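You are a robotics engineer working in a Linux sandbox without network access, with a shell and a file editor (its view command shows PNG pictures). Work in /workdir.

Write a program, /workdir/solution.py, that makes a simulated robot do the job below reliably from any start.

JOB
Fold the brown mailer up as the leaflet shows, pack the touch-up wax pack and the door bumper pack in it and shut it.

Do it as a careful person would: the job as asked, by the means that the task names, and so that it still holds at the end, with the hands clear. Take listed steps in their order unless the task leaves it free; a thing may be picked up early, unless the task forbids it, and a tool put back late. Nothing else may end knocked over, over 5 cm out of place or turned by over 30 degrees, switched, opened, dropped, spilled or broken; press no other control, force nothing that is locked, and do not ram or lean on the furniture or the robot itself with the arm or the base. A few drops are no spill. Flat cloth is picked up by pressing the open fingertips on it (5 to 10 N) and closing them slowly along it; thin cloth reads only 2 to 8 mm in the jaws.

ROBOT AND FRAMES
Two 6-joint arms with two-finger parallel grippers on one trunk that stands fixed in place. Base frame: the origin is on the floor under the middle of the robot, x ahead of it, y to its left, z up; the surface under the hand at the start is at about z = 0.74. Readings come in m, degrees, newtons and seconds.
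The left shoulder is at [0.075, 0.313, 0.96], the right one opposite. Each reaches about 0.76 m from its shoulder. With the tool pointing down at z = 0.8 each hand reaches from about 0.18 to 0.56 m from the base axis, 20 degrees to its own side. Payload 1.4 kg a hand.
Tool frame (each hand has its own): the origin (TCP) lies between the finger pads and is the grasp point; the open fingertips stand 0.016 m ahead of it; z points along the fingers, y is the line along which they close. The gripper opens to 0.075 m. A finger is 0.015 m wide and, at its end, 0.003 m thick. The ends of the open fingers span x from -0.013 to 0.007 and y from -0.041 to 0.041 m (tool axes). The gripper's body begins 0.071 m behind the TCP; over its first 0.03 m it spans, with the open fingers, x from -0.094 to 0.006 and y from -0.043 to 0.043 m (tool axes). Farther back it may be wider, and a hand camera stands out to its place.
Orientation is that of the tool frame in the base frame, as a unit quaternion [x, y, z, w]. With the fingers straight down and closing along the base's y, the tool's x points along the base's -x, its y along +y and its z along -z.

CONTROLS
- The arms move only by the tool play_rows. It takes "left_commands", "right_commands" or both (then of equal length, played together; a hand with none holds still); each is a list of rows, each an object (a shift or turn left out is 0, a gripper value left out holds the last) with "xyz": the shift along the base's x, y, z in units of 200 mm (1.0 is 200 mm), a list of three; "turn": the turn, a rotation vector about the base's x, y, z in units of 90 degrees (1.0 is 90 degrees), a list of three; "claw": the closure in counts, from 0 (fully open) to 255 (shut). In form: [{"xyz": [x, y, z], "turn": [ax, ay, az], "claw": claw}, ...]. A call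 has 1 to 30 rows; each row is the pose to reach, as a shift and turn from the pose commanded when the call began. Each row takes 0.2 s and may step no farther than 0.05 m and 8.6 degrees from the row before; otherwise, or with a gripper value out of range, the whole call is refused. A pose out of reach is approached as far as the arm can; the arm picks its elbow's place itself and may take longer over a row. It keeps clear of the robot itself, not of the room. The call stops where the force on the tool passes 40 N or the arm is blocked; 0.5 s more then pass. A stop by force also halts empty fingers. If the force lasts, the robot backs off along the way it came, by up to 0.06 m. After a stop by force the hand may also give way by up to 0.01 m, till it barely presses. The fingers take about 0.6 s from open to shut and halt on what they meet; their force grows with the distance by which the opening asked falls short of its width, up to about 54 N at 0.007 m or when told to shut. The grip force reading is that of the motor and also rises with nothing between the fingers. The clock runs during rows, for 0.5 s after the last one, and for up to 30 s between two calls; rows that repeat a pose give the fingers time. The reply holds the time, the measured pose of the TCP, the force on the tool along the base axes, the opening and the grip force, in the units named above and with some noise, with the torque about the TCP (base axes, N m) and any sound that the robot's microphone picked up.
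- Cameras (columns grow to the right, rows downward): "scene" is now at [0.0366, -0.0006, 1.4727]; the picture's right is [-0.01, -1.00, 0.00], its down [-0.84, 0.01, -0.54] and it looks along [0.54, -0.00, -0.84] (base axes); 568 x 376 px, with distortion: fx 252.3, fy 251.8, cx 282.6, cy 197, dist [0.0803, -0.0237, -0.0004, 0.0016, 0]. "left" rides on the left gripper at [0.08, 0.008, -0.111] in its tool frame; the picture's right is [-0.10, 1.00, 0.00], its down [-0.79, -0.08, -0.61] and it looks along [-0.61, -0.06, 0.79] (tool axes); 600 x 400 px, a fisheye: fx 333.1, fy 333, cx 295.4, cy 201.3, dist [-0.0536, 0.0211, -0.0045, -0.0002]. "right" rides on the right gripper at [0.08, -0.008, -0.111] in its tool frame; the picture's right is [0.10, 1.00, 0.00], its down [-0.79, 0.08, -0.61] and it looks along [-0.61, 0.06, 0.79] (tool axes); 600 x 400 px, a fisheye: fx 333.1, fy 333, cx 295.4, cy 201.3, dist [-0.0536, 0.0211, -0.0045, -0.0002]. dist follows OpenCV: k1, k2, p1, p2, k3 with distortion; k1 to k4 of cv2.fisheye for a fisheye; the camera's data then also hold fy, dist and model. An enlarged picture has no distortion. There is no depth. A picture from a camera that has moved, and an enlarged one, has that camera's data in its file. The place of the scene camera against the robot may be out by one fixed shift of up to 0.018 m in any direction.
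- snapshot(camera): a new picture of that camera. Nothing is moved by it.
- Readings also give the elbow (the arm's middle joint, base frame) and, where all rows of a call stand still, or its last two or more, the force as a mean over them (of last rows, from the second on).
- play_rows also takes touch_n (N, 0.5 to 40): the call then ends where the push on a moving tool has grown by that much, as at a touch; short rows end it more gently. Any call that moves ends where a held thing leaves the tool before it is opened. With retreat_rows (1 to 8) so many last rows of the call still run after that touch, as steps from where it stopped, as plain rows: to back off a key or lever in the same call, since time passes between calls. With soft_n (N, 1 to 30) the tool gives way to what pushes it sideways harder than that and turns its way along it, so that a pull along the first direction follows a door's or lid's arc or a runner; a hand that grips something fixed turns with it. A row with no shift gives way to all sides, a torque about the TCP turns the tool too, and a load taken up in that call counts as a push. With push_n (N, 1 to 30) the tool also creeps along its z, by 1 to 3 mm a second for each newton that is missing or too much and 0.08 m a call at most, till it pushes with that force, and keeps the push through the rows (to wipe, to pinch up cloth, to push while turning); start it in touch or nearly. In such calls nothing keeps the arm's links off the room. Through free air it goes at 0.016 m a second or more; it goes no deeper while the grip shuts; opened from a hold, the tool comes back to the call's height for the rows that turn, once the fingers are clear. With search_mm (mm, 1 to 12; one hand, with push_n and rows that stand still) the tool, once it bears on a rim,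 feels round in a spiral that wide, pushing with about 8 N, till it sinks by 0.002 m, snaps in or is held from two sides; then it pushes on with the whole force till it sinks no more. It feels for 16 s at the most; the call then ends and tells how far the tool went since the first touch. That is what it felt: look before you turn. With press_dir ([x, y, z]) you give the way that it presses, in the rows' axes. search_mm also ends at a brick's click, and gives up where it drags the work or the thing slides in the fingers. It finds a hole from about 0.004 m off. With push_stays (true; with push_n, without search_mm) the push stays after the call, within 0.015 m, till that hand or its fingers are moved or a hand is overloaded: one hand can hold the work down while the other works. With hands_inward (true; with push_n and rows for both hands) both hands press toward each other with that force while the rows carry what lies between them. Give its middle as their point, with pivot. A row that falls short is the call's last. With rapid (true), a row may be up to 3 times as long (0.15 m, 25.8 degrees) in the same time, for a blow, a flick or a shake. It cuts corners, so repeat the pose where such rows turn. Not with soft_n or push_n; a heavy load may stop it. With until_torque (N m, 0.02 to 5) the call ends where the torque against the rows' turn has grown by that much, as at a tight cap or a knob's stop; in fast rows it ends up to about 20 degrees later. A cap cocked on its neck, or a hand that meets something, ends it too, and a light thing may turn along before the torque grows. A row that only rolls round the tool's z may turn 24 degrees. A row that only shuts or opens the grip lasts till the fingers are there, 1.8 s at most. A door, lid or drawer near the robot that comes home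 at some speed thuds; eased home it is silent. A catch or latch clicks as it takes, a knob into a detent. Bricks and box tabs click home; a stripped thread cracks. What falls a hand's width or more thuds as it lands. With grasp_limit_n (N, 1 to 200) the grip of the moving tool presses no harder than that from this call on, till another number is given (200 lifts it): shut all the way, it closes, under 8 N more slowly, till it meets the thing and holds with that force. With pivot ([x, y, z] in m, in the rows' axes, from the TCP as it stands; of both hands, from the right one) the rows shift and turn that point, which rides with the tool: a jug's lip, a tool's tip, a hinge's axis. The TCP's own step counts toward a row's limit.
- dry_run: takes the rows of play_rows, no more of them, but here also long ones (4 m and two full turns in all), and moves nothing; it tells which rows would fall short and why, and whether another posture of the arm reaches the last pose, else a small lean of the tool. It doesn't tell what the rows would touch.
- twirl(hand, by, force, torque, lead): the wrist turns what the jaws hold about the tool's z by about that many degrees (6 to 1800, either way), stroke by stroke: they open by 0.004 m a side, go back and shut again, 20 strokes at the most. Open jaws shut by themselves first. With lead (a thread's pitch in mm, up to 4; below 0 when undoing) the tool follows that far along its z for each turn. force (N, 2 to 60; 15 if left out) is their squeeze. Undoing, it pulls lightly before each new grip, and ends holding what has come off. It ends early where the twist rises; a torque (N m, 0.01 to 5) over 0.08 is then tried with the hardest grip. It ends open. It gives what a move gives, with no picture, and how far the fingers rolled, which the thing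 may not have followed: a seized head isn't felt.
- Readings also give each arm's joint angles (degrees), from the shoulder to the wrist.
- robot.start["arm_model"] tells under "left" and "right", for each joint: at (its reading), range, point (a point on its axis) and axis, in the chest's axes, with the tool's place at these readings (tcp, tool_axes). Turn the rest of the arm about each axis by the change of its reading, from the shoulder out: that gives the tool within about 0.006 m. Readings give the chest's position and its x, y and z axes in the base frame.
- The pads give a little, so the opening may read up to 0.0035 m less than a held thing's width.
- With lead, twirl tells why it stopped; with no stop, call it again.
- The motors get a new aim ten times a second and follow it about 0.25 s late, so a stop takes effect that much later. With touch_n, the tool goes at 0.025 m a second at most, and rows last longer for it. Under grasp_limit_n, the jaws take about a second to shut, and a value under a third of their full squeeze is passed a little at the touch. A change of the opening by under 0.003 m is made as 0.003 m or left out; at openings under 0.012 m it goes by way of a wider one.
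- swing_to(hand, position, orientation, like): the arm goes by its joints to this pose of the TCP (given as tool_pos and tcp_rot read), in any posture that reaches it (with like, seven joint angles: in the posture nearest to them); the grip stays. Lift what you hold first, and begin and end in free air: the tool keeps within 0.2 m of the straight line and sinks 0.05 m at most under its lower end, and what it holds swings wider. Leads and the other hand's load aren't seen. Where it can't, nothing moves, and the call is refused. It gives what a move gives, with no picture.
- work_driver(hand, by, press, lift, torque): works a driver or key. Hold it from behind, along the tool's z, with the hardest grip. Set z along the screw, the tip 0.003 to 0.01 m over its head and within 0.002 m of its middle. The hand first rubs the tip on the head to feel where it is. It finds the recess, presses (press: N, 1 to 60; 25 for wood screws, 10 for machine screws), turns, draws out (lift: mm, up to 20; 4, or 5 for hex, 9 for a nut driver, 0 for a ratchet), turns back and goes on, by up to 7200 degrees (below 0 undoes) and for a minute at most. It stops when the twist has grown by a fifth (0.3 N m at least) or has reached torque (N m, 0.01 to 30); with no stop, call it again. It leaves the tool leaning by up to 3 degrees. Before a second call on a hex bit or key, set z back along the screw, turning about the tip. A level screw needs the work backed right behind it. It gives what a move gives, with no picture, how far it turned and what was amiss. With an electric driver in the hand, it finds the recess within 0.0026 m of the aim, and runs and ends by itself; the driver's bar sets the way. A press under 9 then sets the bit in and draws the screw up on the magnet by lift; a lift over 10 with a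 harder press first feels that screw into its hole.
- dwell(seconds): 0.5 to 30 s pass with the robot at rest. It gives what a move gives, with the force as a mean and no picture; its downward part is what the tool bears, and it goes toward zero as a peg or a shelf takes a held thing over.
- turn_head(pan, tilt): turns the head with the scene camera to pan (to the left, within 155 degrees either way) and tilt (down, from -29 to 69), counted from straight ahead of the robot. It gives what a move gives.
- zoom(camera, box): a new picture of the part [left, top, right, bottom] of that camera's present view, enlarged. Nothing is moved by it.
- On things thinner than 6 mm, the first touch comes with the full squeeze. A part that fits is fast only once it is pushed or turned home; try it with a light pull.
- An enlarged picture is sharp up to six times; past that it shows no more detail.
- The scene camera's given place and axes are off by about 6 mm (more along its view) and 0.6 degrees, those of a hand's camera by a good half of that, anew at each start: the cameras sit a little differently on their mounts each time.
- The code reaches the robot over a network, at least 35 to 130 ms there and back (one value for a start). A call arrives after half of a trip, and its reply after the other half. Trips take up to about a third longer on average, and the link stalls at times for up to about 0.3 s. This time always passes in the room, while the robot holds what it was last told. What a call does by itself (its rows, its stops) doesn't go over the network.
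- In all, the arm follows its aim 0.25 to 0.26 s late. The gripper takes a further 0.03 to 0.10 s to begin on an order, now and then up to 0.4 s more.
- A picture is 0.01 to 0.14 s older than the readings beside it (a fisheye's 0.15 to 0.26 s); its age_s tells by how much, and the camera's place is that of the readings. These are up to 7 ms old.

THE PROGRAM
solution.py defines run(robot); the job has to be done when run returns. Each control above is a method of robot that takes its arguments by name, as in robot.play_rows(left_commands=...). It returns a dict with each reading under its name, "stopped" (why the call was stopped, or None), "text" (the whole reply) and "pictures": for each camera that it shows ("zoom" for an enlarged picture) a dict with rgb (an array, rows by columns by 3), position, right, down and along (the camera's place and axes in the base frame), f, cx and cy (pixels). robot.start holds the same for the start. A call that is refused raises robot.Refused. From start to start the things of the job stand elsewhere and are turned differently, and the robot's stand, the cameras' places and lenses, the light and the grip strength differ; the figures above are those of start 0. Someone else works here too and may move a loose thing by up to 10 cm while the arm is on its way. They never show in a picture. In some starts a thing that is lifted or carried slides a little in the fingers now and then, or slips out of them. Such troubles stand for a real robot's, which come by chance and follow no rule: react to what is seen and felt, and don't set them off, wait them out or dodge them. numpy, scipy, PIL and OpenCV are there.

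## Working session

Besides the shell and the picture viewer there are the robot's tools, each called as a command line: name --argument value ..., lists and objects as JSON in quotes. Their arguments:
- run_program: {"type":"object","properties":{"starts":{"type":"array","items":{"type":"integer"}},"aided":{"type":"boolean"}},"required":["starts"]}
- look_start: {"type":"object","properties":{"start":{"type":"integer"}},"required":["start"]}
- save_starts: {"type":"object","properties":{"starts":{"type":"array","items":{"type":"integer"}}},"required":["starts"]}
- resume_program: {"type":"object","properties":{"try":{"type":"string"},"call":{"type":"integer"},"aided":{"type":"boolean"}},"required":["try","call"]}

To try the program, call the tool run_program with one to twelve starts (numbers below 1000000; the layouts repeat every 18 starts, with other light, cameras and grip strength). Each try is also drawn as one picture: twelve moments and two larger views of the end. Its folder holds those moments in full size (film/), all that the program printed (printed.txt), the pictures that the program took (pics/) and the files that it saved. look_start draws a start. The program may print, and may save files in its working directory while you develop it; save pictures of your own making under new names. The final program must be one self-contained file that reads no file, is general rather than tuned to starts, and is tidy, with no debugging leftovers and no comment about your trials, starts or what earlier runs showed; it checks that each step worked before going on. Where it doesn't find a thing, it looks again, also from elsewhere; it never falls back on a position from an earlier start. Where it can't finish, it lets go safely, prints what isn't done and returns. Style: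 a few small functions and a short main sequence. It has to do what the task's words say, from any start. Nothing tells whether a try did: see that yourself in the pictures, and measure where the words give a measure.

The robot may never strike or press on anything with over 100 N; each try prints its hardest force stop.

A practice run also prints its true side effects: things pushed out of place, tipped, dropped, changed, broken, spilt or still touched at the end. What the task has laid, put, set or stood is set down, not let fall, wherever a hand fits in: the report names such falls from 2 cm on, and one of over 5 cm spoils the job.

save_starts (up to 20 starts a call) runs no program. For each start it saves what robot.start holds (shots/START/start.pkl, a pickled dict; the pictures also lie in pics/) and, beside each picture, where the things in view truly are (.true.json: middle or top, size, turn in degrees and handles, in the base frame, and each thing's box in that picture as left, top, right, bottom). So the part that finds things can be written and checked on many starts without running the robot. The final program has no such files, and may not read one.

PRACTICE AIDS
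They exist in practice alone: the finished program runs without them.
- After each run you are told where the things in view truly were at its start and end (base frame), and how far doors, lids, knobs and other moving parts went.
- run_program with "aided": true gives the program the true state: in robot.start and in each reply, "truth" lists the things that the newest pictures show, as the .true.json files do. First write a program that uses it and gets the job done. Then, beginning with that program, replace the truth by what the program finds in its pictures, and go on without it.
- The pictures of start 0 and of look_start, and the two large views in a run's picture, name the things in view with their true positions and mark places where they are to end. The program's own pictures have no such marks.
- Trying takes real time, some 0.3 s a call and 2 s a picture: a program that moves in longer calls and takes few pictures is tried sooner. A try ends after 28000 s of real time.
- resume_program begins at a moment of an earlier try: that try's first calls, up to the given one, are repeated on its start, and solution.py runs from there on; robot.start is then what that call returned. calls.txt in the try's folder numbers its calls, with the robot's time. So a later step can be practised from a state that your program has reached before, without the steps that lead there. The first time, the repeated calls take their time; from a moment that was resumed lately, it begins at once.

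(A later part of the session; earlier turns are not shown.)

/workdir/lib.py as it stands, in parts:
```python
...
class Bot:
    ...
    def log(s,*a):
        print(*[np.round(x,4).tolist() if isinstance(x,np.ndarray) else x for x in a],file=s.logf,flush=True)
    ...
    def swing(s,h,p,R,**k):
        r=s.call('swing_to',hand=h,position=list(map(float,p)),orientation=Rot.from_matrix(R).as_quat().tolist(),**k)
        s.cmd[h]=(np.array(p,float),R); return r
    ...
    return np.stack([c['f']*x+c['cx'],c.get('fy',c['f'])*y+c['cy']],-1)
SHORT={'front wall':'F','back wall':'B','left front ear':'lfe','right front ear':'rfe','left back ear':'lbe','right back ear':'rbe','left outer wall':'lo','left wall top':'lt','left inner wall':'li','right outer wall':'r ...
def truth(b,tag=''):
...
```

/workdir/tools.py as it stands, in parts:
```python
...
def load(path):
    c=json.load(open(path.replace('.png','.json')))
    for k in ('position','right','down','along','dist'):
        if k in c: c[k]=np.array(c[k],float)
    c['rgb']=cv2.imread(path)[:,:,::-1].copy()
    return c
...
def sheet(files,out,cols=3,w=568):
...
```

View /workdir/tmp/a.png

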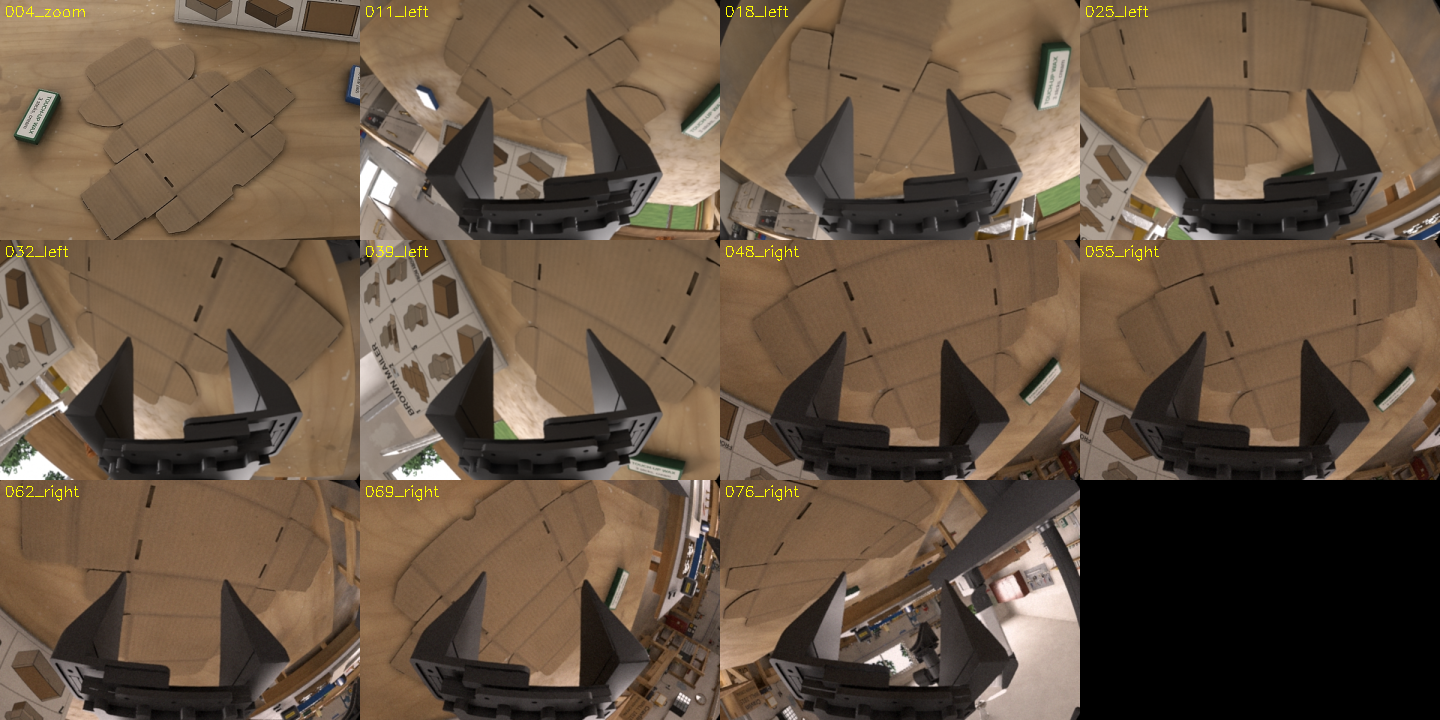

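```bash
cd /workdir; cat > vis.py <<'E'
import numpy as np, cv2
from scipy.spatial.transform import Rotation as Rot
TABLE=740.0
CARD=2.8
def unit(v):
    v=np.asarray(v,float); return v/np.linalg.norm(v,axis=-1,keepdims=True)
def spin(vector):
    return cv2.Rodrigues(np.radians(np.asarray(vector,float)))[0]
def blank_panels():
    """name -> (parent, point on the crease, outward direction, outline), flat, in mm."""
    def strip(a,b,w): return [(a,-w),(b,-w),(b,w),(a,w)]
    tuck=[(228.6,77.3),(263.2,77.3),(274.2,74.4),(282.3,66.3),(285.2,55.3)]
    panels={'floor':(None,(0,0),(1,0),strip(-56.6,56.6,93.2)),
        'front':('floor',(-56.6,0),(-1,0),strip(-119,-56.6,90.2)),
        'back':('floor',(56.6,0),(1,0),strip(56.6,119.3,90.2)),
        'lid':('back',(119.3,0),(1,0),strip(119.3,228.6,82.3)),
        'tuck':('lid',(228.6,0),(1,0),tuck+[(u,-v) for u,v in tuck[::-1]])}
    ear=np.array([(59.7,90.2),(59.7,138.3),(63.7,142.3),(101.3,142.3),(115.8,117.8),(117.3,90.2)])
    wing=[(122,82.3),(123.3,90.8),(129,102.6),(144.9,119.5),(167.5,135.7),(203.5,135.7),(222,82.3)]
    for side,s in (('left',1),('right',-1)):
        for name,parent,v,outline in (('front ear','front',90.2,ear*(-1,1)),('back ear','back',90.2,ear),('wing','lid',82.3,wing),
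                ('outer','floor',93.2,[(-57.8,93.2),(-57.8,156.4),(57.8,156.4),(57.8,93.2)]),
                ('top',side+' outer',156.4,[(-53.8,156.4),(-53.5,163.2),(53.5,163.2),(53.8,156.4)]),
                ('inner',side+' top',163.2,[(-53.5,163.2),(-50.8,223.8),(50.8,223.8),(53.5,163.2)])):
            panels[side+' '+name]=(parent,(0,s*v),(0,s),np.array(outline)*(1,s))
    return {n:(p,np.array([*h,0.]),np.array([*d,0.]),np.array(o,float)) for n,(p,h,d,o) in panels.items()}
PANELS=blank_panels()
NAMES=list(PANELS)
def on_crease(name,p):
    for n,(parent,hinge,out,outline) in PANELS.items():
        if parent and name in (n,parent) and abs((p-hinge[:2])@out[:2])<0.1:
            along=outline[np.abs((outline-hinge[:2])@out[:2])<0.1]@out[[1,0]]
            if along.min()-.1<=p@out[[1,0]]<=along.max()+.1: return n
def edge_samples(spacing=7):
    rows=[]
    loops=[(n,p[3],1) for n,p in PANELS.items()]+[('floor',np.array([(17.8,84.4),(41.4,84.4),(41.4,89),(17.8,89)])*(a,b),-1) for a in(1,-1) for b in(1,-1)]
    for name,loop,sense in loops:
        for a,b in zip(loop,np.roll(loop,-1,0)):
            t=unit(b-a); n=np.array([t[1],-t[0]]); n*=sense*np.sign(n@(a-loop.mean(0)))
            k=max(1,round(np.linalg.norm(b-a)/spacing))
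            for f in (np.arange(k)+.5)/k:
                p=a+f*(b-a); crease=on_crease(name,p)
                tab='inner' in name and abs(p[1])>223 and 17<abs(p[0])<42
                notch=name=='front' and abs(p[1])<14 and not crease
                if crease in (None,name) and not tab and not notch: rows.append((NAMES.index(name),*p,0,*t,0,*n,0,crease is not None))
    r=np.array(rows)
    return r[:,0].astype(int),r[:,1:4],r[:,4:7],r[:,7:10],r[:,10]>0
OWNER,POINT,TANGENT,OUTWARD,CREASE=edge_samples()
def panel_frames(state):
    R={'floor':spin([0,0,state['yaw']])}; t={'floor':np.array([state['x'],state['y'],TABLE+CARD/2])}
    for n,(parent,hinge,out,_) in PANELS.items():
        if parent:
            R[n]=R[parent]@spin(np.array([out[1],-out[0],0])*state.get(n,0)); t[n]=t[parent]+(R[parent]-R[n])@hinge
    return np.array([R[n] for n in NAMES]),np.array([t[n] for n in NAMES])
class View:
    def __init__(s,pic):
        s.pic=pic; s.origin=np.array(pic['position'])*1e3; s.axes=np.array([pic['right'],pic['down'],pic['along']]).T
        s.log=cv2.GaussianBlur(np.log(pic['rgb'].astype(np.float32)+8),(0,0),0.7)
    def project(s,P,origin=None,axes=None):
        c=s.pic; q=(P-(s.origin if origin is None else origin))@(s.axes if axes is None else axes)
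        x,y,z=q[...,0],q[...,1],q[...,2]; k=c.get('dist')
        if c.get('model')=='fisheye':
            r=np.hypot(x,y)+1e-9; t=np.minimum(np.arctan2(r,z),1.4); d=t*np.polyval([k[3],k[2],k[1],k[0],1],t*t)/r; x,y=x*d,y*d
        else:
            x,y=x/z,y/z
            if k is not None:
                r=x*x+y*y; g=np.polyval([k[4],k[1],k[0],1],r)
                x,y=x*g+2*k[2]*x*y+k[3]*(r+2*x*x),y*g+k[2]*(r+2*y*y)+2*k[3]*x*y
        return np.stack([c['f']*x+c['cx'],c.get('fy',c['f'])*y+c['cy']],-1)
    def sample(s,px,img=None):
        m=px.reshape(-1,px.shape[-2],2).astype(np.float32); img=s.log if img is None else img
        return cv2.remap(img,m[...,0],m[...,1],cv2.INTER_LINEAR,borderMode=cv2.BORDER_REPLICATE).reshape(px.shape[:-1]+img.shape[2:])
    def inside(s,px,margin=3):
        h,w=s.log.shape[:2]; return (px>margin).all(-1)&(px<(w-1-margin,h-1-margin)).all(-1)
def edge_points(state,eye,face=None):
    R,t=panel_frames(state); r=R[OWNER]
    P=np.einsum('nij,nj->ni',r,POINT)+t[OWNER]
    if face is None: face=np.sign(((eye-P)*r[:,:,2]).sum(1))
    return P+r[:,:,2]*(face*CARD/2)[:,None],np.einsum('nij,nj->ni',r,TANGENT),np.einsum('nij,nj->ni',r,OUTWARD),face
def brownish(log):
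    red,blue=log[...,0]-log[...,1],log[...,1]-log[...,2]
    return (red>0.06)&(blue>0.08)
def profiles(view,P,T,N,reach,origin=None,axes=None):
    px=view.project(P,origin,axes); t=view.project(P+T,origin,axes)-px; o=view.project(P+N,origin,axes)-px
    n=unit(t)[:,::-1]*(1,-1); n*=np.sign((n*o).sum(1))[:,None]
    d=np.arange(-reach-1,reach+2)
    grid=px[:,None,None]+t[:,None,None]*np.linspace(-2.5,2.5,4)[None,:,None,None]+n[:,None,None]*d[None,None,:,None]
    col=view.sample(grid).mean(1)
    return px,n,col
def flat_response(col):
    g=(col[:,2:]-col[:,:-2])/2
    r=-g.mean(-1)+0.7*np.abs(g[...,0]-g[...,2])
    return np.tanh(np.maximum(r,0)/0.1)*brownish(col[:,np.maximum(np.arange(g.shape[1])-2,0)])
def pick(r,sigma):
    reach=r.shape[1]//2; d=np.arange(-reach,reach+1)
    peak=(r>=np.roll(r,1,1))&(r>np.roll(r,-1,1)); peak[:,[0,-1]]=False
    v=np.sqrt(r)*peak*np.exp(-d**2/(2*sigma**2)); k=np.clip(v.argmax(1),1,2*reach-1); i=np.arange(len(r))
    a,b,c=r[i,k-1],r[i,k],r[i,k+1]
    return d[k]+np.clip((c-a)/(2*(2*b-a-c)+1e-6),-.5,.5),v[i,k]
def fit_camera(view,state,origin,axes,pivot,prior=(6,4),sigmas=(8,6,4,3,2,1.5,1.2,1.2)):
    P,T,N,_=[a[~CREASE] for a in edge_points(state,origin)]
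    def cam(x):
        r=spin(x[3:]); return pivot+r@(origin-pivot)+x[:3],r@axes
    x=np.zeros(6); pr=1/np.repeat(prior,3)
    for sg in sigmas:
        px,n,col=profiles(view,P,T,N,int(2.5*sg)+1,*cam(x)); d,w=pick(flat_response(col),sg); w=w*view.inside(px)
        J=np.array([((view.project(P,*cam(x+e))-px)*n).sum(1)/.01 for e in np.eye(6)*.01]).T
        dx=np.zeros(6)
        for it in range(4):
            ww=w/(1+((d-J@dx)/(sg/2))**2)/sg**2
            H=J.T@(J*ww[:,None])+np.diag(pr**2); dx=np.linalg.solve(H,J.T@(ww*d)-pr**2*x)
        x+=dx
    return x,cam(x),(w*np.exp(-d**2/2)).sum(),H,np.median(abs(d[w>.15]))
def search_camera(view,state,origin,axes,pivot,span=7):
    P,T,N,_=[a[~CREASE] for a in edge_points(state,origin)]
    px,n,col=profiles(view,P,T,N,60,origin,axes); keep=view.inside(px,-20)
    r=np.sqrt(flat_response(col)); r*=view.inside(px[:,None]+n[:,None]*np.arange(-60,61)[:,None])
    r=cv2.GaussianBlur(cv2.dilate(r.astype(np.float32),np.ones((1,3))),(9,1),2); r-=cv2.blur(r,(31,1))
    def cam(x):
        q=spin(x[3:]); return pivot+q@(origin-pivot)+x[:3],q@axes
    J=np.array([((view.project(P,*cam(e))-px)*n).sum(1)/.01 for e in np.eye(6)*.01])[:,keep]; r=r[keep]
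    rng=np.random.default_rng(0); X=rng.normal(size=(6000,6))*np.repeat([4,2.6],3); sc=np.repeat([2,1.],3)
    for it in range(6):
        v=r[np.arange(len(r)),np.clip(np.rint(X@J).astype(int)+60,0,120)].sum(1)
        best=X[np.argsort(-v)[:40]]; X=np.vstack([best,np.repeat(best,50,0)+rng.normal(size=(2000,6))*sc]); sc=sc*.7
    return cam(best[0])
def draw(view,state,origin=None,axes=None,scale=1):
    im=cv2.resize(view.pic['rgb'][:,:,::-1],None,fx=scale,fy=scale,interpolation=cv2.INTER_CUBIC)
    P=edge_points(state,view.origin if origin is None else origin)[0]
    for p in (view.project(P,origin,axes)+.5)*scale-.5:
        if abs(p).max()<5000: cv2.circle(im,tuple(np.rint(p*16).astype(int).tolist()),10,(255,255,0),-1,cv2.LINE_AA,4)
    return im
E
cat > t1.py <<'E'
from vis import *
import pickle,tools,sys,time
np.set_printoptions(precision=1,suppress=True,linewidth=150)
run=sys.argv[1]
data,(o,M),am=pickle.load(open(f'runs/{run}/cal.pkl','rb'))
st=dict(x=o[0]*1e3,y=o[1]*1e3,yaw=np.degrees(np.arctan2(M[1,0],M[0,0])))
ims=[];out=[]
for d in data[1:]:
    h,pic,r,cmd=d; v=View(pic); tcp=np.array(r[h+'_tool_pos'])*1e3; R=Rot.from_quat(r[h+'_tcp_rot']).as_matrix()
    c=search_camera(v,st,v.origin,v.axes,tcp)
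    x,c,sc,H,res=fit_camera(v,st,*c,tcp)
    dR=c[1]@v.axes.T; dp=c[0]+dR@(tcp-v.origin)-tcp
    print(h[0],'%3d %.2f'%(sc,res),dp,np.degrees(Rot.from_matrix(dR).as_rotvec()),'tool',R.T@dp,R.T@np.degrees(Rot.from_matrix(dR).as_rotvec()))
    ims.append(draw(v,st,*c)); out.append((h,r,v.origin,v.axes,c,sc,H,cmd))
pickle.dump((out,am),open(f'tmp/{run}.pkl','wb'))
tools.sheet(ims[::6],'tmp/a.png',3,600)
E
time python3 t1.py 010_start11
```

```text
l  85 0.45 [0.6 2.9 6.2] [-0.9 -0.7  1.7] tool [-3.  -0.9 -6.1] [ 1.  -0.2 -1.8]
l  75 0.56 [1.4 1.5 8.9] [0.3 0.1 1.4] tool [-2.3  0.7 -8.8] [-0.5 -0.  -1.4]
l  77 0.46 [-1.2  0.9  9.4] [0.8 0.8 1.3] tool [-1.3 -2.9 -8.9] [-1.   0.4 -1.3]
l  72 0.50 [-2.3  2.4  9.1] [0.3 0.5 1.6] tool [-1.4 -1.6 -9.5] [-0.8  0.1 -1.5]
l  70 0.48 [1.1 0.7 5.4] [-0.6 -0.   1.1] tool [-1.8 -0.5 -5.3] [ 0.4  0.1 -1.2]
l  86 0.47 [-2.2  2.   5.2] [-0.4 -1.8  1.2] tool [ 2.2  0.1 -5.6] [-0.7 -1.8 -0.9]
l  85 0.48 [-4.2  2.8  4.7] [-0.7 -2.6  1.3] tool [ 4.   0.5 -5.6] [-0.3 -2.8 -0.7]
l  71 0.51 [ 1.3 -1.8  6.5] [0.9 0.3 2. ] tool [-2.2 -2.7 -5.9] [-1.2  0.  -1.9]
l  80 0.46 [ 1.7 -1.5  6.9] [ 0.6 -0.9  1.2] tool [-0.5 -2.8 -6.7] [ 0.1 -1.2 -1.1]
l  88 0.51 [2.9 0.1 6. ] [ 0.6 -0.2  2. ] tool [-2.7 -1.9 -5.8] [-0.5 -0.7 -1.9]
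l  79 0.47 [-1.4  2.8  6.3] [-0.2 -0.2  1.8] tool [-0.8 -1.7 -6.8] [ 0.5 -1.  -1.5]
l  83 0.50 [-0.9 -0.   9. ] [-0.2  0.2  1.8] tool [ 0.1 -3.3 -8.4] [-0.1 -0.5 -1.7]
l  66 0.49 [-2.1  2.6  6.8] [-0.7  1.4  1.7] tool [-0.6 -3.3 -6.7] [-0.4 -0.4 -2.2]
l  78 0.47 [2.8 1.5 5.8] [ 0.5 -0.4  1.3] tool [-3.1 -1.8 -5.6] [-0.1 -0.9 -1.2]
l  59 0.44 [1.  3.8 6.7] [-0.6  1.2  2.2] tool [-3.4 -3.1 -6.2] [-0.4 -0.5 -2.5]
l  78 0.48 [4.5 1.  6.9] [ 0.2 -0.2  1.7] tool [-4.1 -3.  -6.6] [-0.1 -0.4 -1.7]
r  70 0.58 [  4.4 -12.    2.6] [-3.9  5.1 -2.7] tool [11.1 -6.2 -2.9] [-4.3  4.6  2.9]
r  75 0.50 [ 3.4 -3.1  6. ] [-4.4  6.7 -2.5] tool [-2.3 -3.1 -6.5] [2.3 7.2 3.5]
r 119 0.50 [ 0.7 -4.1  5.2] [-3.5  5.1 -3. ] tool [ 2.1 -3.3 -5.4] [-0.5  6.   3.3]
r  50 0.66 [ -9.  -14.1 -10.2] [-0.2  2.7 -3.7] tool [18.6 -5.1 -3.7] [ 0.7 -1.   4.4]
r 117 0.48 [ 3.1 -6.6  4.8] [-2.6  4.8 -2.9] tool [-0.7 -6.6 -5.6] [0.8 5.  3.5]
r 105 0.49 [-1.9 -9.6  4.6] [-2.8  5.4 -2.4] tool [ 8.5  3.2 -5.9] [-4.8  2.   3.9]
r 111 0.42 [ 2.4 -7.1  3.1] [-2.9  5.1 -3.1] tool [-1.2 -5.6 -5.7] [2.  3.9 5. ]
r  56 0.67 [-4.  -6.1  5. ] [-0.3 -1.   0.2] tool [ 6.8  0.1 -5.7] [ 0.9 -0.3 -0.3]
r  78 0.50 [ 2.2 -4.4  5.2] [-4.6  7.2 -2.7] tool [ 1.  -4.1 -5.8] [-1.1  8.1  3.8]
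r 108 0.45 [ 5.7 -0.5  9.5] [-1.1  6.5 -1.8] tool [-4.1  6.8 -7.7] [-0.4  2.9  6.2]
r 124 0.37 [ 4.2 -3.7  5.5] [-2.5  6.4 -2.8] tool [-3.2  0.  -7.2] [1.3 3.6 6.3]
r  64 0.62 [-10.1 -11.1   2.9] [-0.  -0.4 -2.2] tool [11.2 -5.3 -9. ] [ 0.3 -1.5  1.5]
r  72 0.68 [-14.2   1.1  -1.2] [ 0.2  3.1 -2.5] tool [ 8.5 11.2  2.7] [-2.1  1.2  3.2]
r  67 0.66 [-3.4  0.9  5.5] [-4.6  4.  -2.1] tool [-3.3  5.5 -1.5] [-0.1  2.9  5.7]
r 123 0.41 [-2.7 -4.6  3.7] [-1.   4.8 -2.8] tool [ 5.2 -0.9 -3.8] [-2.8  3.8  3.1]
r  66 0.61 [-3.  -3.2  5.4] [-6.2  4.5 -3.3] tool [ 2.4  4.2 -5. ] [-3.1  5.2  5.7]
real	0m2.418s
user	0m4.417s
sys	0m0.147s
```

View /workdir/tmp/a.png

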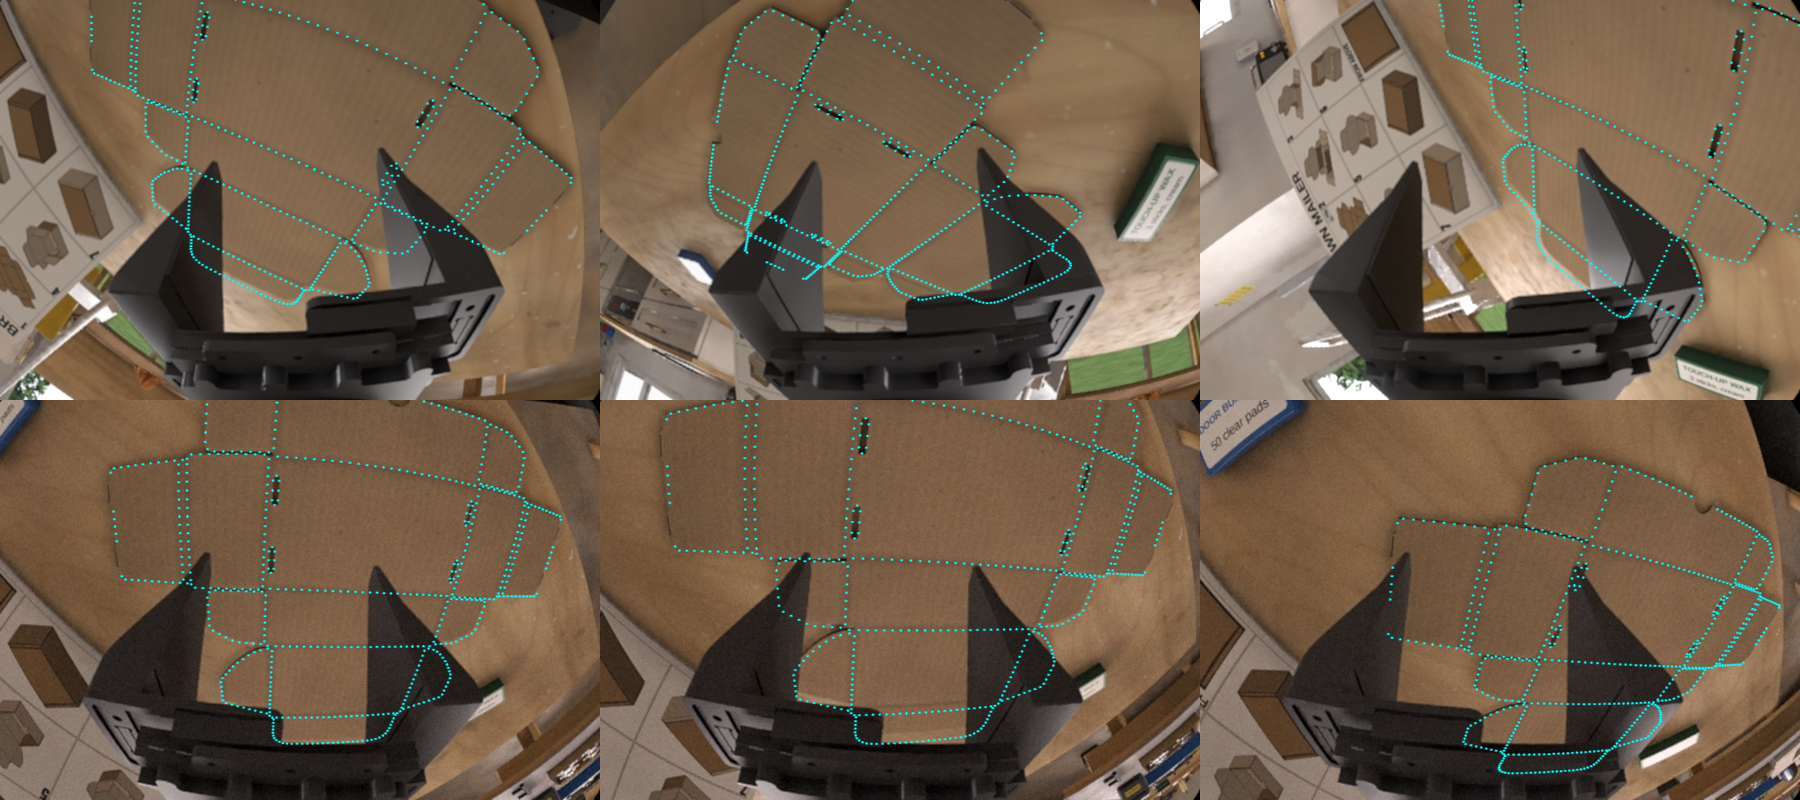

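```bash
cd /workdir
cat > t2.py <<'E'
from vis import *
import pickle,tools
ims=[]
for run,ks in (('010_start11',(6,5,18,26)),('010_start15',(3,20))):
    data,(o,M),am=pickle.load(open(f'runs/{run}/cal.pkl','rb'))
    if run.endswith('15'):
        import subprocess; subprocess.run(['python3','t1.py',run],capture_output=True)
    out,_=pickle.load(open(f'tmp/{run}.pkl','rb'))
    st=dict(x=o[0]*1e3,y=o[1]*1e3,yaw=np.degrees(np.arctan2(M[1,0],M[0,0])))
    for k in ks:
        v=View(data[k+1][1]); c=out[k][4]
        U,V=np.meshgrid(np.arange(240,-135,-.8),np.arange(240,-240,-.8),indexing='ij')
        R,t=panel_frames(st); P=np.stack([U,V,0*U+1.4],-1)@R[0].T+t[0]
        im=v.sample(v.project(P,*c),v.pic['rgb'])
        im=np.clip((im.astype(float)-np.median(im[200:330,200:400],(0,1)))*3+128,0,255).astype(np.uint8)[:,:,::-1].copy()
        for p in POINT[::2]: cv2.circle(im,(int((240-p[1])/.8),int((240-p[0])/.8)),0,(0,0,255),-1)
        ims.append(im)
cv2.imwrite('tmp/a.png',np.vstack([np.hstack(ims[:3]),np.hstack(ims[3:])]))
E
python3 t2.py
```

```text
(no output)
```

View /workdir/tmp/a.png

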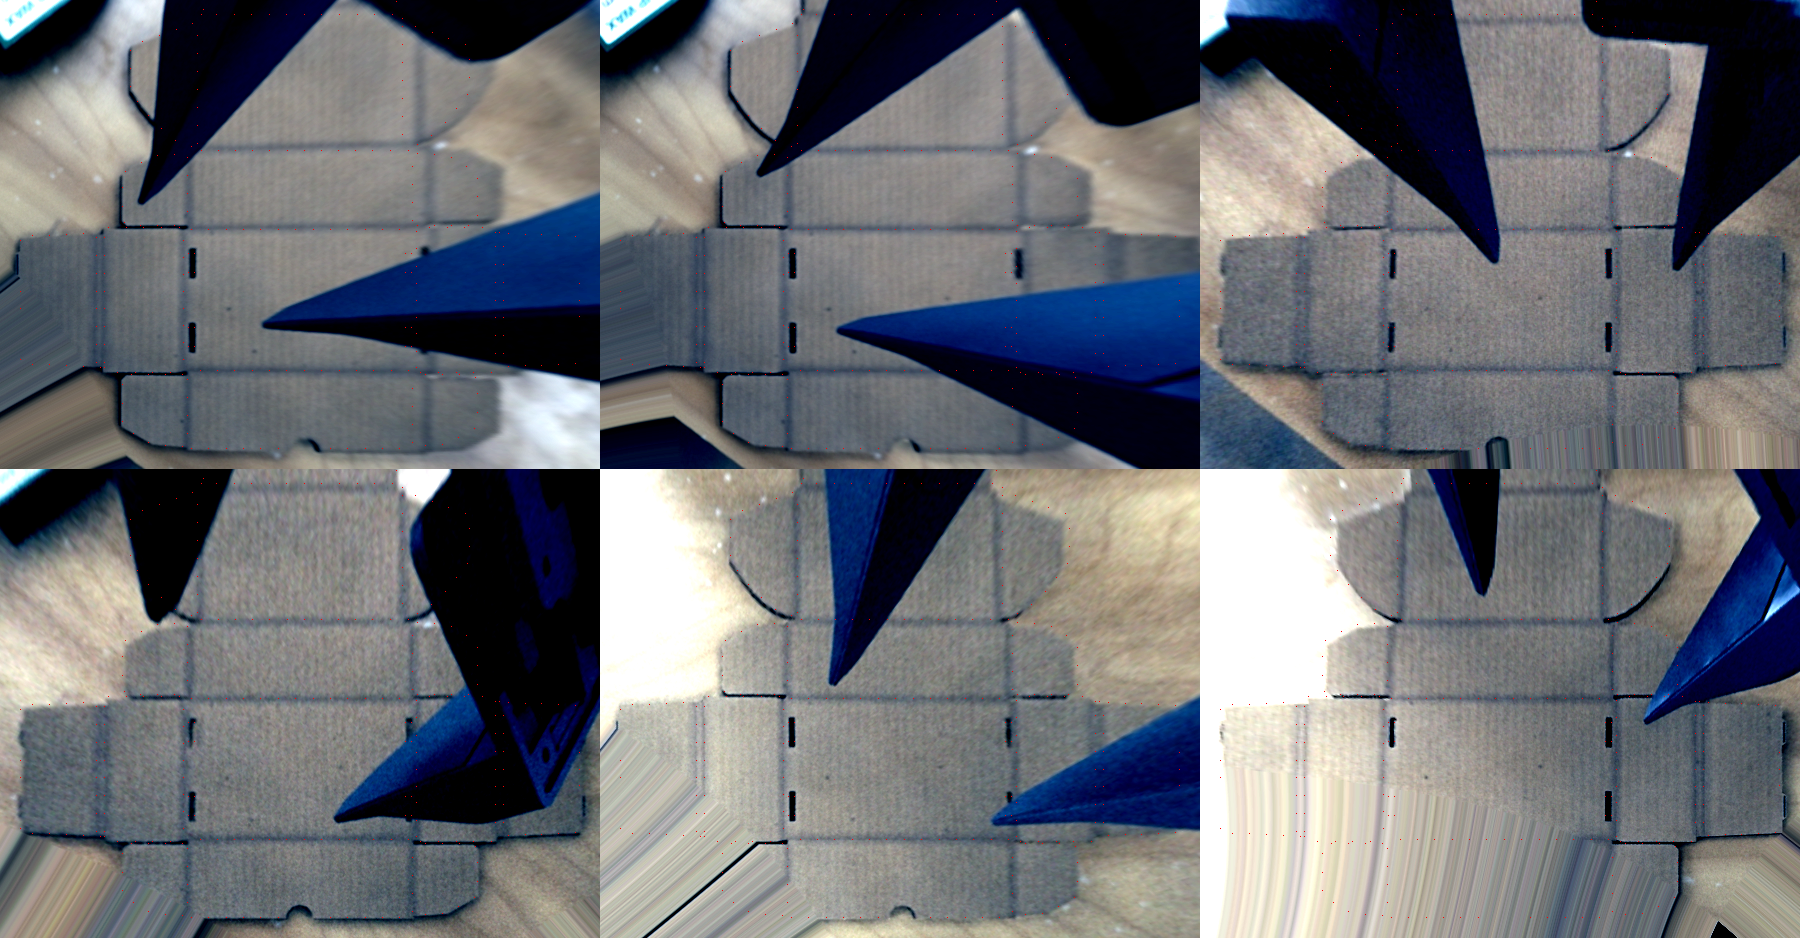

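```bash
cd /workdir; python3 - <<'E'
s=open('vis.py').read()
a=s.index('def edge_samples'); b=s.index('def panel_frames')
s=s[:a]+'''EDGE,CREASE,SLOT=0,1,2
def blank_marks(longest=20):
    """Short straight pieces of the cut edges, creases and slots."""
    rows=[]
    def add(name,a,b,kind,centre):
        t=unit(b-a); n=np.array([t[1],-t[0]]); n*=np.sign(n@(a-centre))
        length=np.linalg.norm(b-a); k=int(np.ceil(length/longest))
        for f in (np.arange(k)+.5)/k:
            p=a+f*(b-a); crease=on_crease(name,p)
            tab='inner' in name and abs(p[1])>223 and 12<abs(p[0])<38
            notch=name=='front' and abs(p[1])<14 and not crease
            if crease in (None,name) and not tab and not notch and length>4:
                rows.append((NAMES.index(name),*p,0,*(t*length/k/2),0,*n,0,CREASE if crease else kind))
    for name,(_,_,_,loop) in PANELS.items():
        for a,b in zip(loop,np.roll(loop,-1,0)): add(name,a,b,EDGE,loop.mean(0))
    for s in ((1,1),(1,-1),(-1,1),(-1,-1)):
        add('floor',np.array((18,86.7))*s,np.array((41,86.7))*s,SLOT,0)
    r=np.array(rows)
    return r[:,0].astype(int),r[:,1:4],r[:,4:7],r[:,7:10],r[:,10].astype(int)
OWNER,POINT,TANGENT,OUTWARD,KIND=blank_marks()
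'''+s[b:]
a=s.index('def brownish'); b=s.index('def draw')
s=s[:a]+'''from scipy.ndimage import gaussian_filter1d, minimum_filter1d
def card_masks(view,px):
    soft=cv2.blur(view.log,(3,3)); warm=soft[...,0]-soft[...,2]; light=soft[...,1]
    px=px[view.inside(px)][None]
    w,l=view.sample(px,warm)[0],view.sample(px,light)[0]; ref=np.percentile(w,70); ref_l=np.median(l[w>=ref])
    grey=cv2.morphologyEx((warm<.45*ref).astype(np.uint8),cv2.MORPH_OPEN,np.ones((9,9),np.uint8))>0
    dark=cv2.dilate((grey&(light<ref_l)).astype(np.uint8),np.ones((7,7),np.uint8))
    return np.dstack([dark,grey]).astype(np.float32)
def responses(view,P,T,N,kind,reach,origin=None,axes=None):
    """How strongly each mark shows at each offset (px) along its normal in the picture."""
    px,a,b,o=view.project(np.array([P,P-.85*T,P+.85*T,P+N]),origin,axes)
    t=(b-a)/2; n=unit(t+1e-9)[:,::-1]*(1,-1); scale=(n*(o-px)).sum(1); n*=np.where(scale<0,-1,1)[:,None]; scale=abs(scale)
    pad=10; d=np.arange(-reach-pad,reach+pad+1)
    grid=px[:,None,None]+t[:,None,None]*np.linspace(-1,1,10)[:,None,None]+n[:,None,None]*d[:,None]
    if not hasattr(view,'masks'): view.masks=card_masks(view,px)
    col=view.sample(grid).mean(1); mask=view.sample(grid,view.masks).mean(1); ok=view.inside(grid).all(1)&(mask[...,0]<.05)
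    g=gaussian_filter1d(col,.8,axis=1,order=1)
    r=np.hypot(g.mean(-1),1.5*(g[...,0]-g[...,2]))/.04*np.roll(mask[...,1]<.3,4,1)
    width=np.clip(np.where(kind==SLOT,2.4,1.7)*scale,1,5)
    for s in (1,1.4,2,2.8,4,5.6):
        m=(kind!=EDGE)&(abs(np.log(width/s))<=.18)
        r[m]=gaussian_filter1d(col[m].mean(-1),s,axis=1,order=2,truncate=5)*s*s/np.where(kind[m]==SLOT,.3,.025)[:,None]*(mask[m][...,1]<.9)
    r=np.maximum(r,0); r=r*r/(1+r*r)*ok*np.minimum(1,np.linalg.norm(t,axis=1)/6)[:,None]*np.where(kind==SLOT,3,1)[:,None]*np.minimum(1,scale/.4)[:,None]
    return px,n,r[:,pad:-pad]
def pick(r,sigma):
    reach=r.shape[1]//2; d=np.arange(-reach,reach+1)
    peak=(r>=np.roll(r,1,1))&(r>np.roll(r,-1,1)); peak[:,[0,-1]]=False
    v=r*peak*np.exp(-d**2/(2*sigma**2)); k=np.clip(v.argmax(1),1,2*reach-1); i=np.arange(len(r))
    a,b,c=r[i,k-1],r[i,k],r[i,k+1]
    return d[k]+np.clip((c-a)/(2*(2*b-a-c)+1e-6),-.5,.5),v[i,k]
def fit_camera(view,state,origin,axes,pivot,prior=(8,4),sigmas=(5,4,3,3,2,2,2)):
    P,T,N,_=edge_points(state,origin)
    def cam(x):
        r=spin(x[3:]); return pivot+r@(origin-pivot)+x[:3],r@axes
    x=np.zeros(6); pr=1/np.repeat(prior,3)
    for sg in sigmas:
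        px,n,r=responses(view,P,T,N,KIND,int(2.5*sg)+1,*cam(x)); d,w=pick(r,sg); w=w*np.where(KIND==EDGE,.5,1)
        J=np.array([((view.project(P,*cam(x+e))-px)*n).sum(1)/.01 for e in np.eye(6)*.01]).T
        dx=np.zeros(6)
        for it in range(4):
            ww=w/(1+((d-J@dx)/(sg/2))**2)/(sg/2)**2
            H=J.T@(J*ww[:,None])+np.diag(pr**2); dx=np.linalg.solve(H,J.T@(ww*d)-pr**2*x)
        x+=dx
    return x,cam(x),(w*np.exp(-d**2/2)).sum(),H,np.median(abs(d[w>.15]))
def search_camera(view,state,origin,axes,pivot,spread=(5,3.2),reach=70):
    P,T,N,_=edge_points(state,origin)
    px,n,r=responses(view,P,T,N,KIND,reach,origin,axes); keep=view.inside(px,-40)
    r=r[keep]; r=r-cv2.blur(r,(31,1))
    def cam(x):
        q=spin(x[3:]); return pivot+q@(origin-pivot)+x[:3],q@axes
    J=np.array([((view.project(P,*cam(e))-px)*n).sum(1)/.01 for e in np.eye(6)*.01])[:,keep]
    rng=np.random.default_rng(0); sc=np.repeat(spread,3); X=rng.normal(size=(20000,6))*sc
    for blur in (6,5,4,3,2.5,2):
        v=gaussian_filter1d(r,blur,axis=1)[np.arange(len(r)),np.clip(np.rint(X@J).astype(int)+reach,0,2*reach)].sum(1)
        best=X[np.argsort(-v)[:100]]; X=np.vstack([best,np.repeat(best,40,0)+rng.normal(size=(4000,6))*sc*blur/20])
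    return cam(best[0])
'''+s[b:]
s=s.replace("    P=edge_points(state,view.origin if origin is None else origin)[0]\n","    P,T=edge_points(state,view.origin if origin is None else origin)[:2]; P=np.vstack([P-T/2,P+T/2])\n")
open('vis.py','w').write(s)
s=open('t1.py').read()
s=s.replace("    x,c,sc","    c=search_camera(v,st,*c,tcp,(3,1.2),30)\n    x,c,sc")
open('t1.py','w').write(s)
E
time python3 t1.py 010_start11 | cut -c1-52; python3 t2.py
```

```text
l  47 0.41 [-1.9  0.9  6.2] [ 0.  -1.6  1.6] tool [ 
l  42 0.42 [-1.9 -0.5  4.8] [ 0.7 -1.6  1.8] tool [ 
l  44 0.31 [-3.9  0.2  7.1] [ 0.8 -0.5  1.6] tool [ 
l  46 0.30 [-3.7  1.6  7.2] [ 0.3 -0.4  2. ] tool [ 
l  46 0.38 [-3.5 -3.4  5.5] [ 0.6 -1.5  1.3] tool [ 
l  42 0.32 [-1.8 -0.7  5.8] [ 0.8 -1.4  1.3] tool [ 
l  43 0.31 [-1.4 -0.3  5.8] [ 0.8 -1.2  1.2] tool [ 
l  46 0.45 [-2.5 -1.6  5.9] [ 0.7 -1.3  1.7] tool [ 
l  46 0.45 [-0.5 -2.6  6.2] [ 0.9 -1.8  1.2] tool [ 
l  44 0.40 [-0.7 -0.1  4.7] [ 0.8 -1.7  1.8] tool [ 
l  41 0.38 [-2.9  2.6  5.8] [-0.2 -0.8  1.5] tool [ 
l  45 0.43 [-2.7  0.1  6.7] [-0.1 -1.2  1.5] tool [ 
l  36 0.32 [-5.4  0.8  6. ] [-0.3 -0.1  1.4] tool [ 
l  43 0.41 [-1.3  0.9  5.6] [ 0.7 -1.7  1.3] tool [ 
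l  37 0.34 [-3.1  1.8  6.6] [-0.  -0.5  1.9] tool [ 
l  46 0.40 [ 0.5 -0.4  5.9] [ 0.7 -1.8  1.6] tool [-
r  42 0.46 [ -0.8 -15.    3.8] [-3.1  3.7 -3.1] tool
r  49 0.51 [-1.1 -7.4  4.7] [-2.5  4.4 -2.2] tool [ 
r  49 0.47 [-1.1 -7.4  4. ] [-2.3  4.4 -2.8] tool [ 
r  34 0.42 [-13.7  -1.5  -5.9] [-0.4  9.6 -1.6] tool
r  55 0.48 [ 1.4 -8.1  4.5] [-2.   4.2 -2.8] tool [ 
r  42 0.50 [ -2.3 -10.6   5. ] [-2.6  5.2 -2.4] tool
r  42 0.47 [ 2.8 -8.9  2.7] [-2.3  5.4 -2.7] tool [-
r  43 0.47 [ -1.9 -11.8   5.5] [-2.8  4.6 -3.2] tool
r  49 0.48 [-3.8 -8.4  4.7] [-2.6  4.5 -2.6] tool [ 
r  43 0.43 [ 5.8 -0.7  8.1] [-0.8  6.5 -1.5] tool [-
r  46 0.39 [ 3.9 -6.1  4.4] [-1.7  6.2 -2.5] tool [-
r  40 0.51 [ 1.1 -8.7  1.6] [-1.9  6.1 -2.7] tool [-
r  46 0.42 [-1.3 -9.4  4.3] [-2.1  5.1 -2.8] tool [ 
r  44 0.32 [ 0.5 -7.1  8.9] [-1.7  6.6 -1.4] tool [ 
r  37 0.42 [-2.8 -4.9  4.9] [-1.2  4.9 -2.9] tool [ 
r  39 0.54 [  1.4 -13.9   5.3] [-3.3  4.8 -2.6] tool
real	0m8.543s
user	0m16.117s
sys	0m0.590s
```

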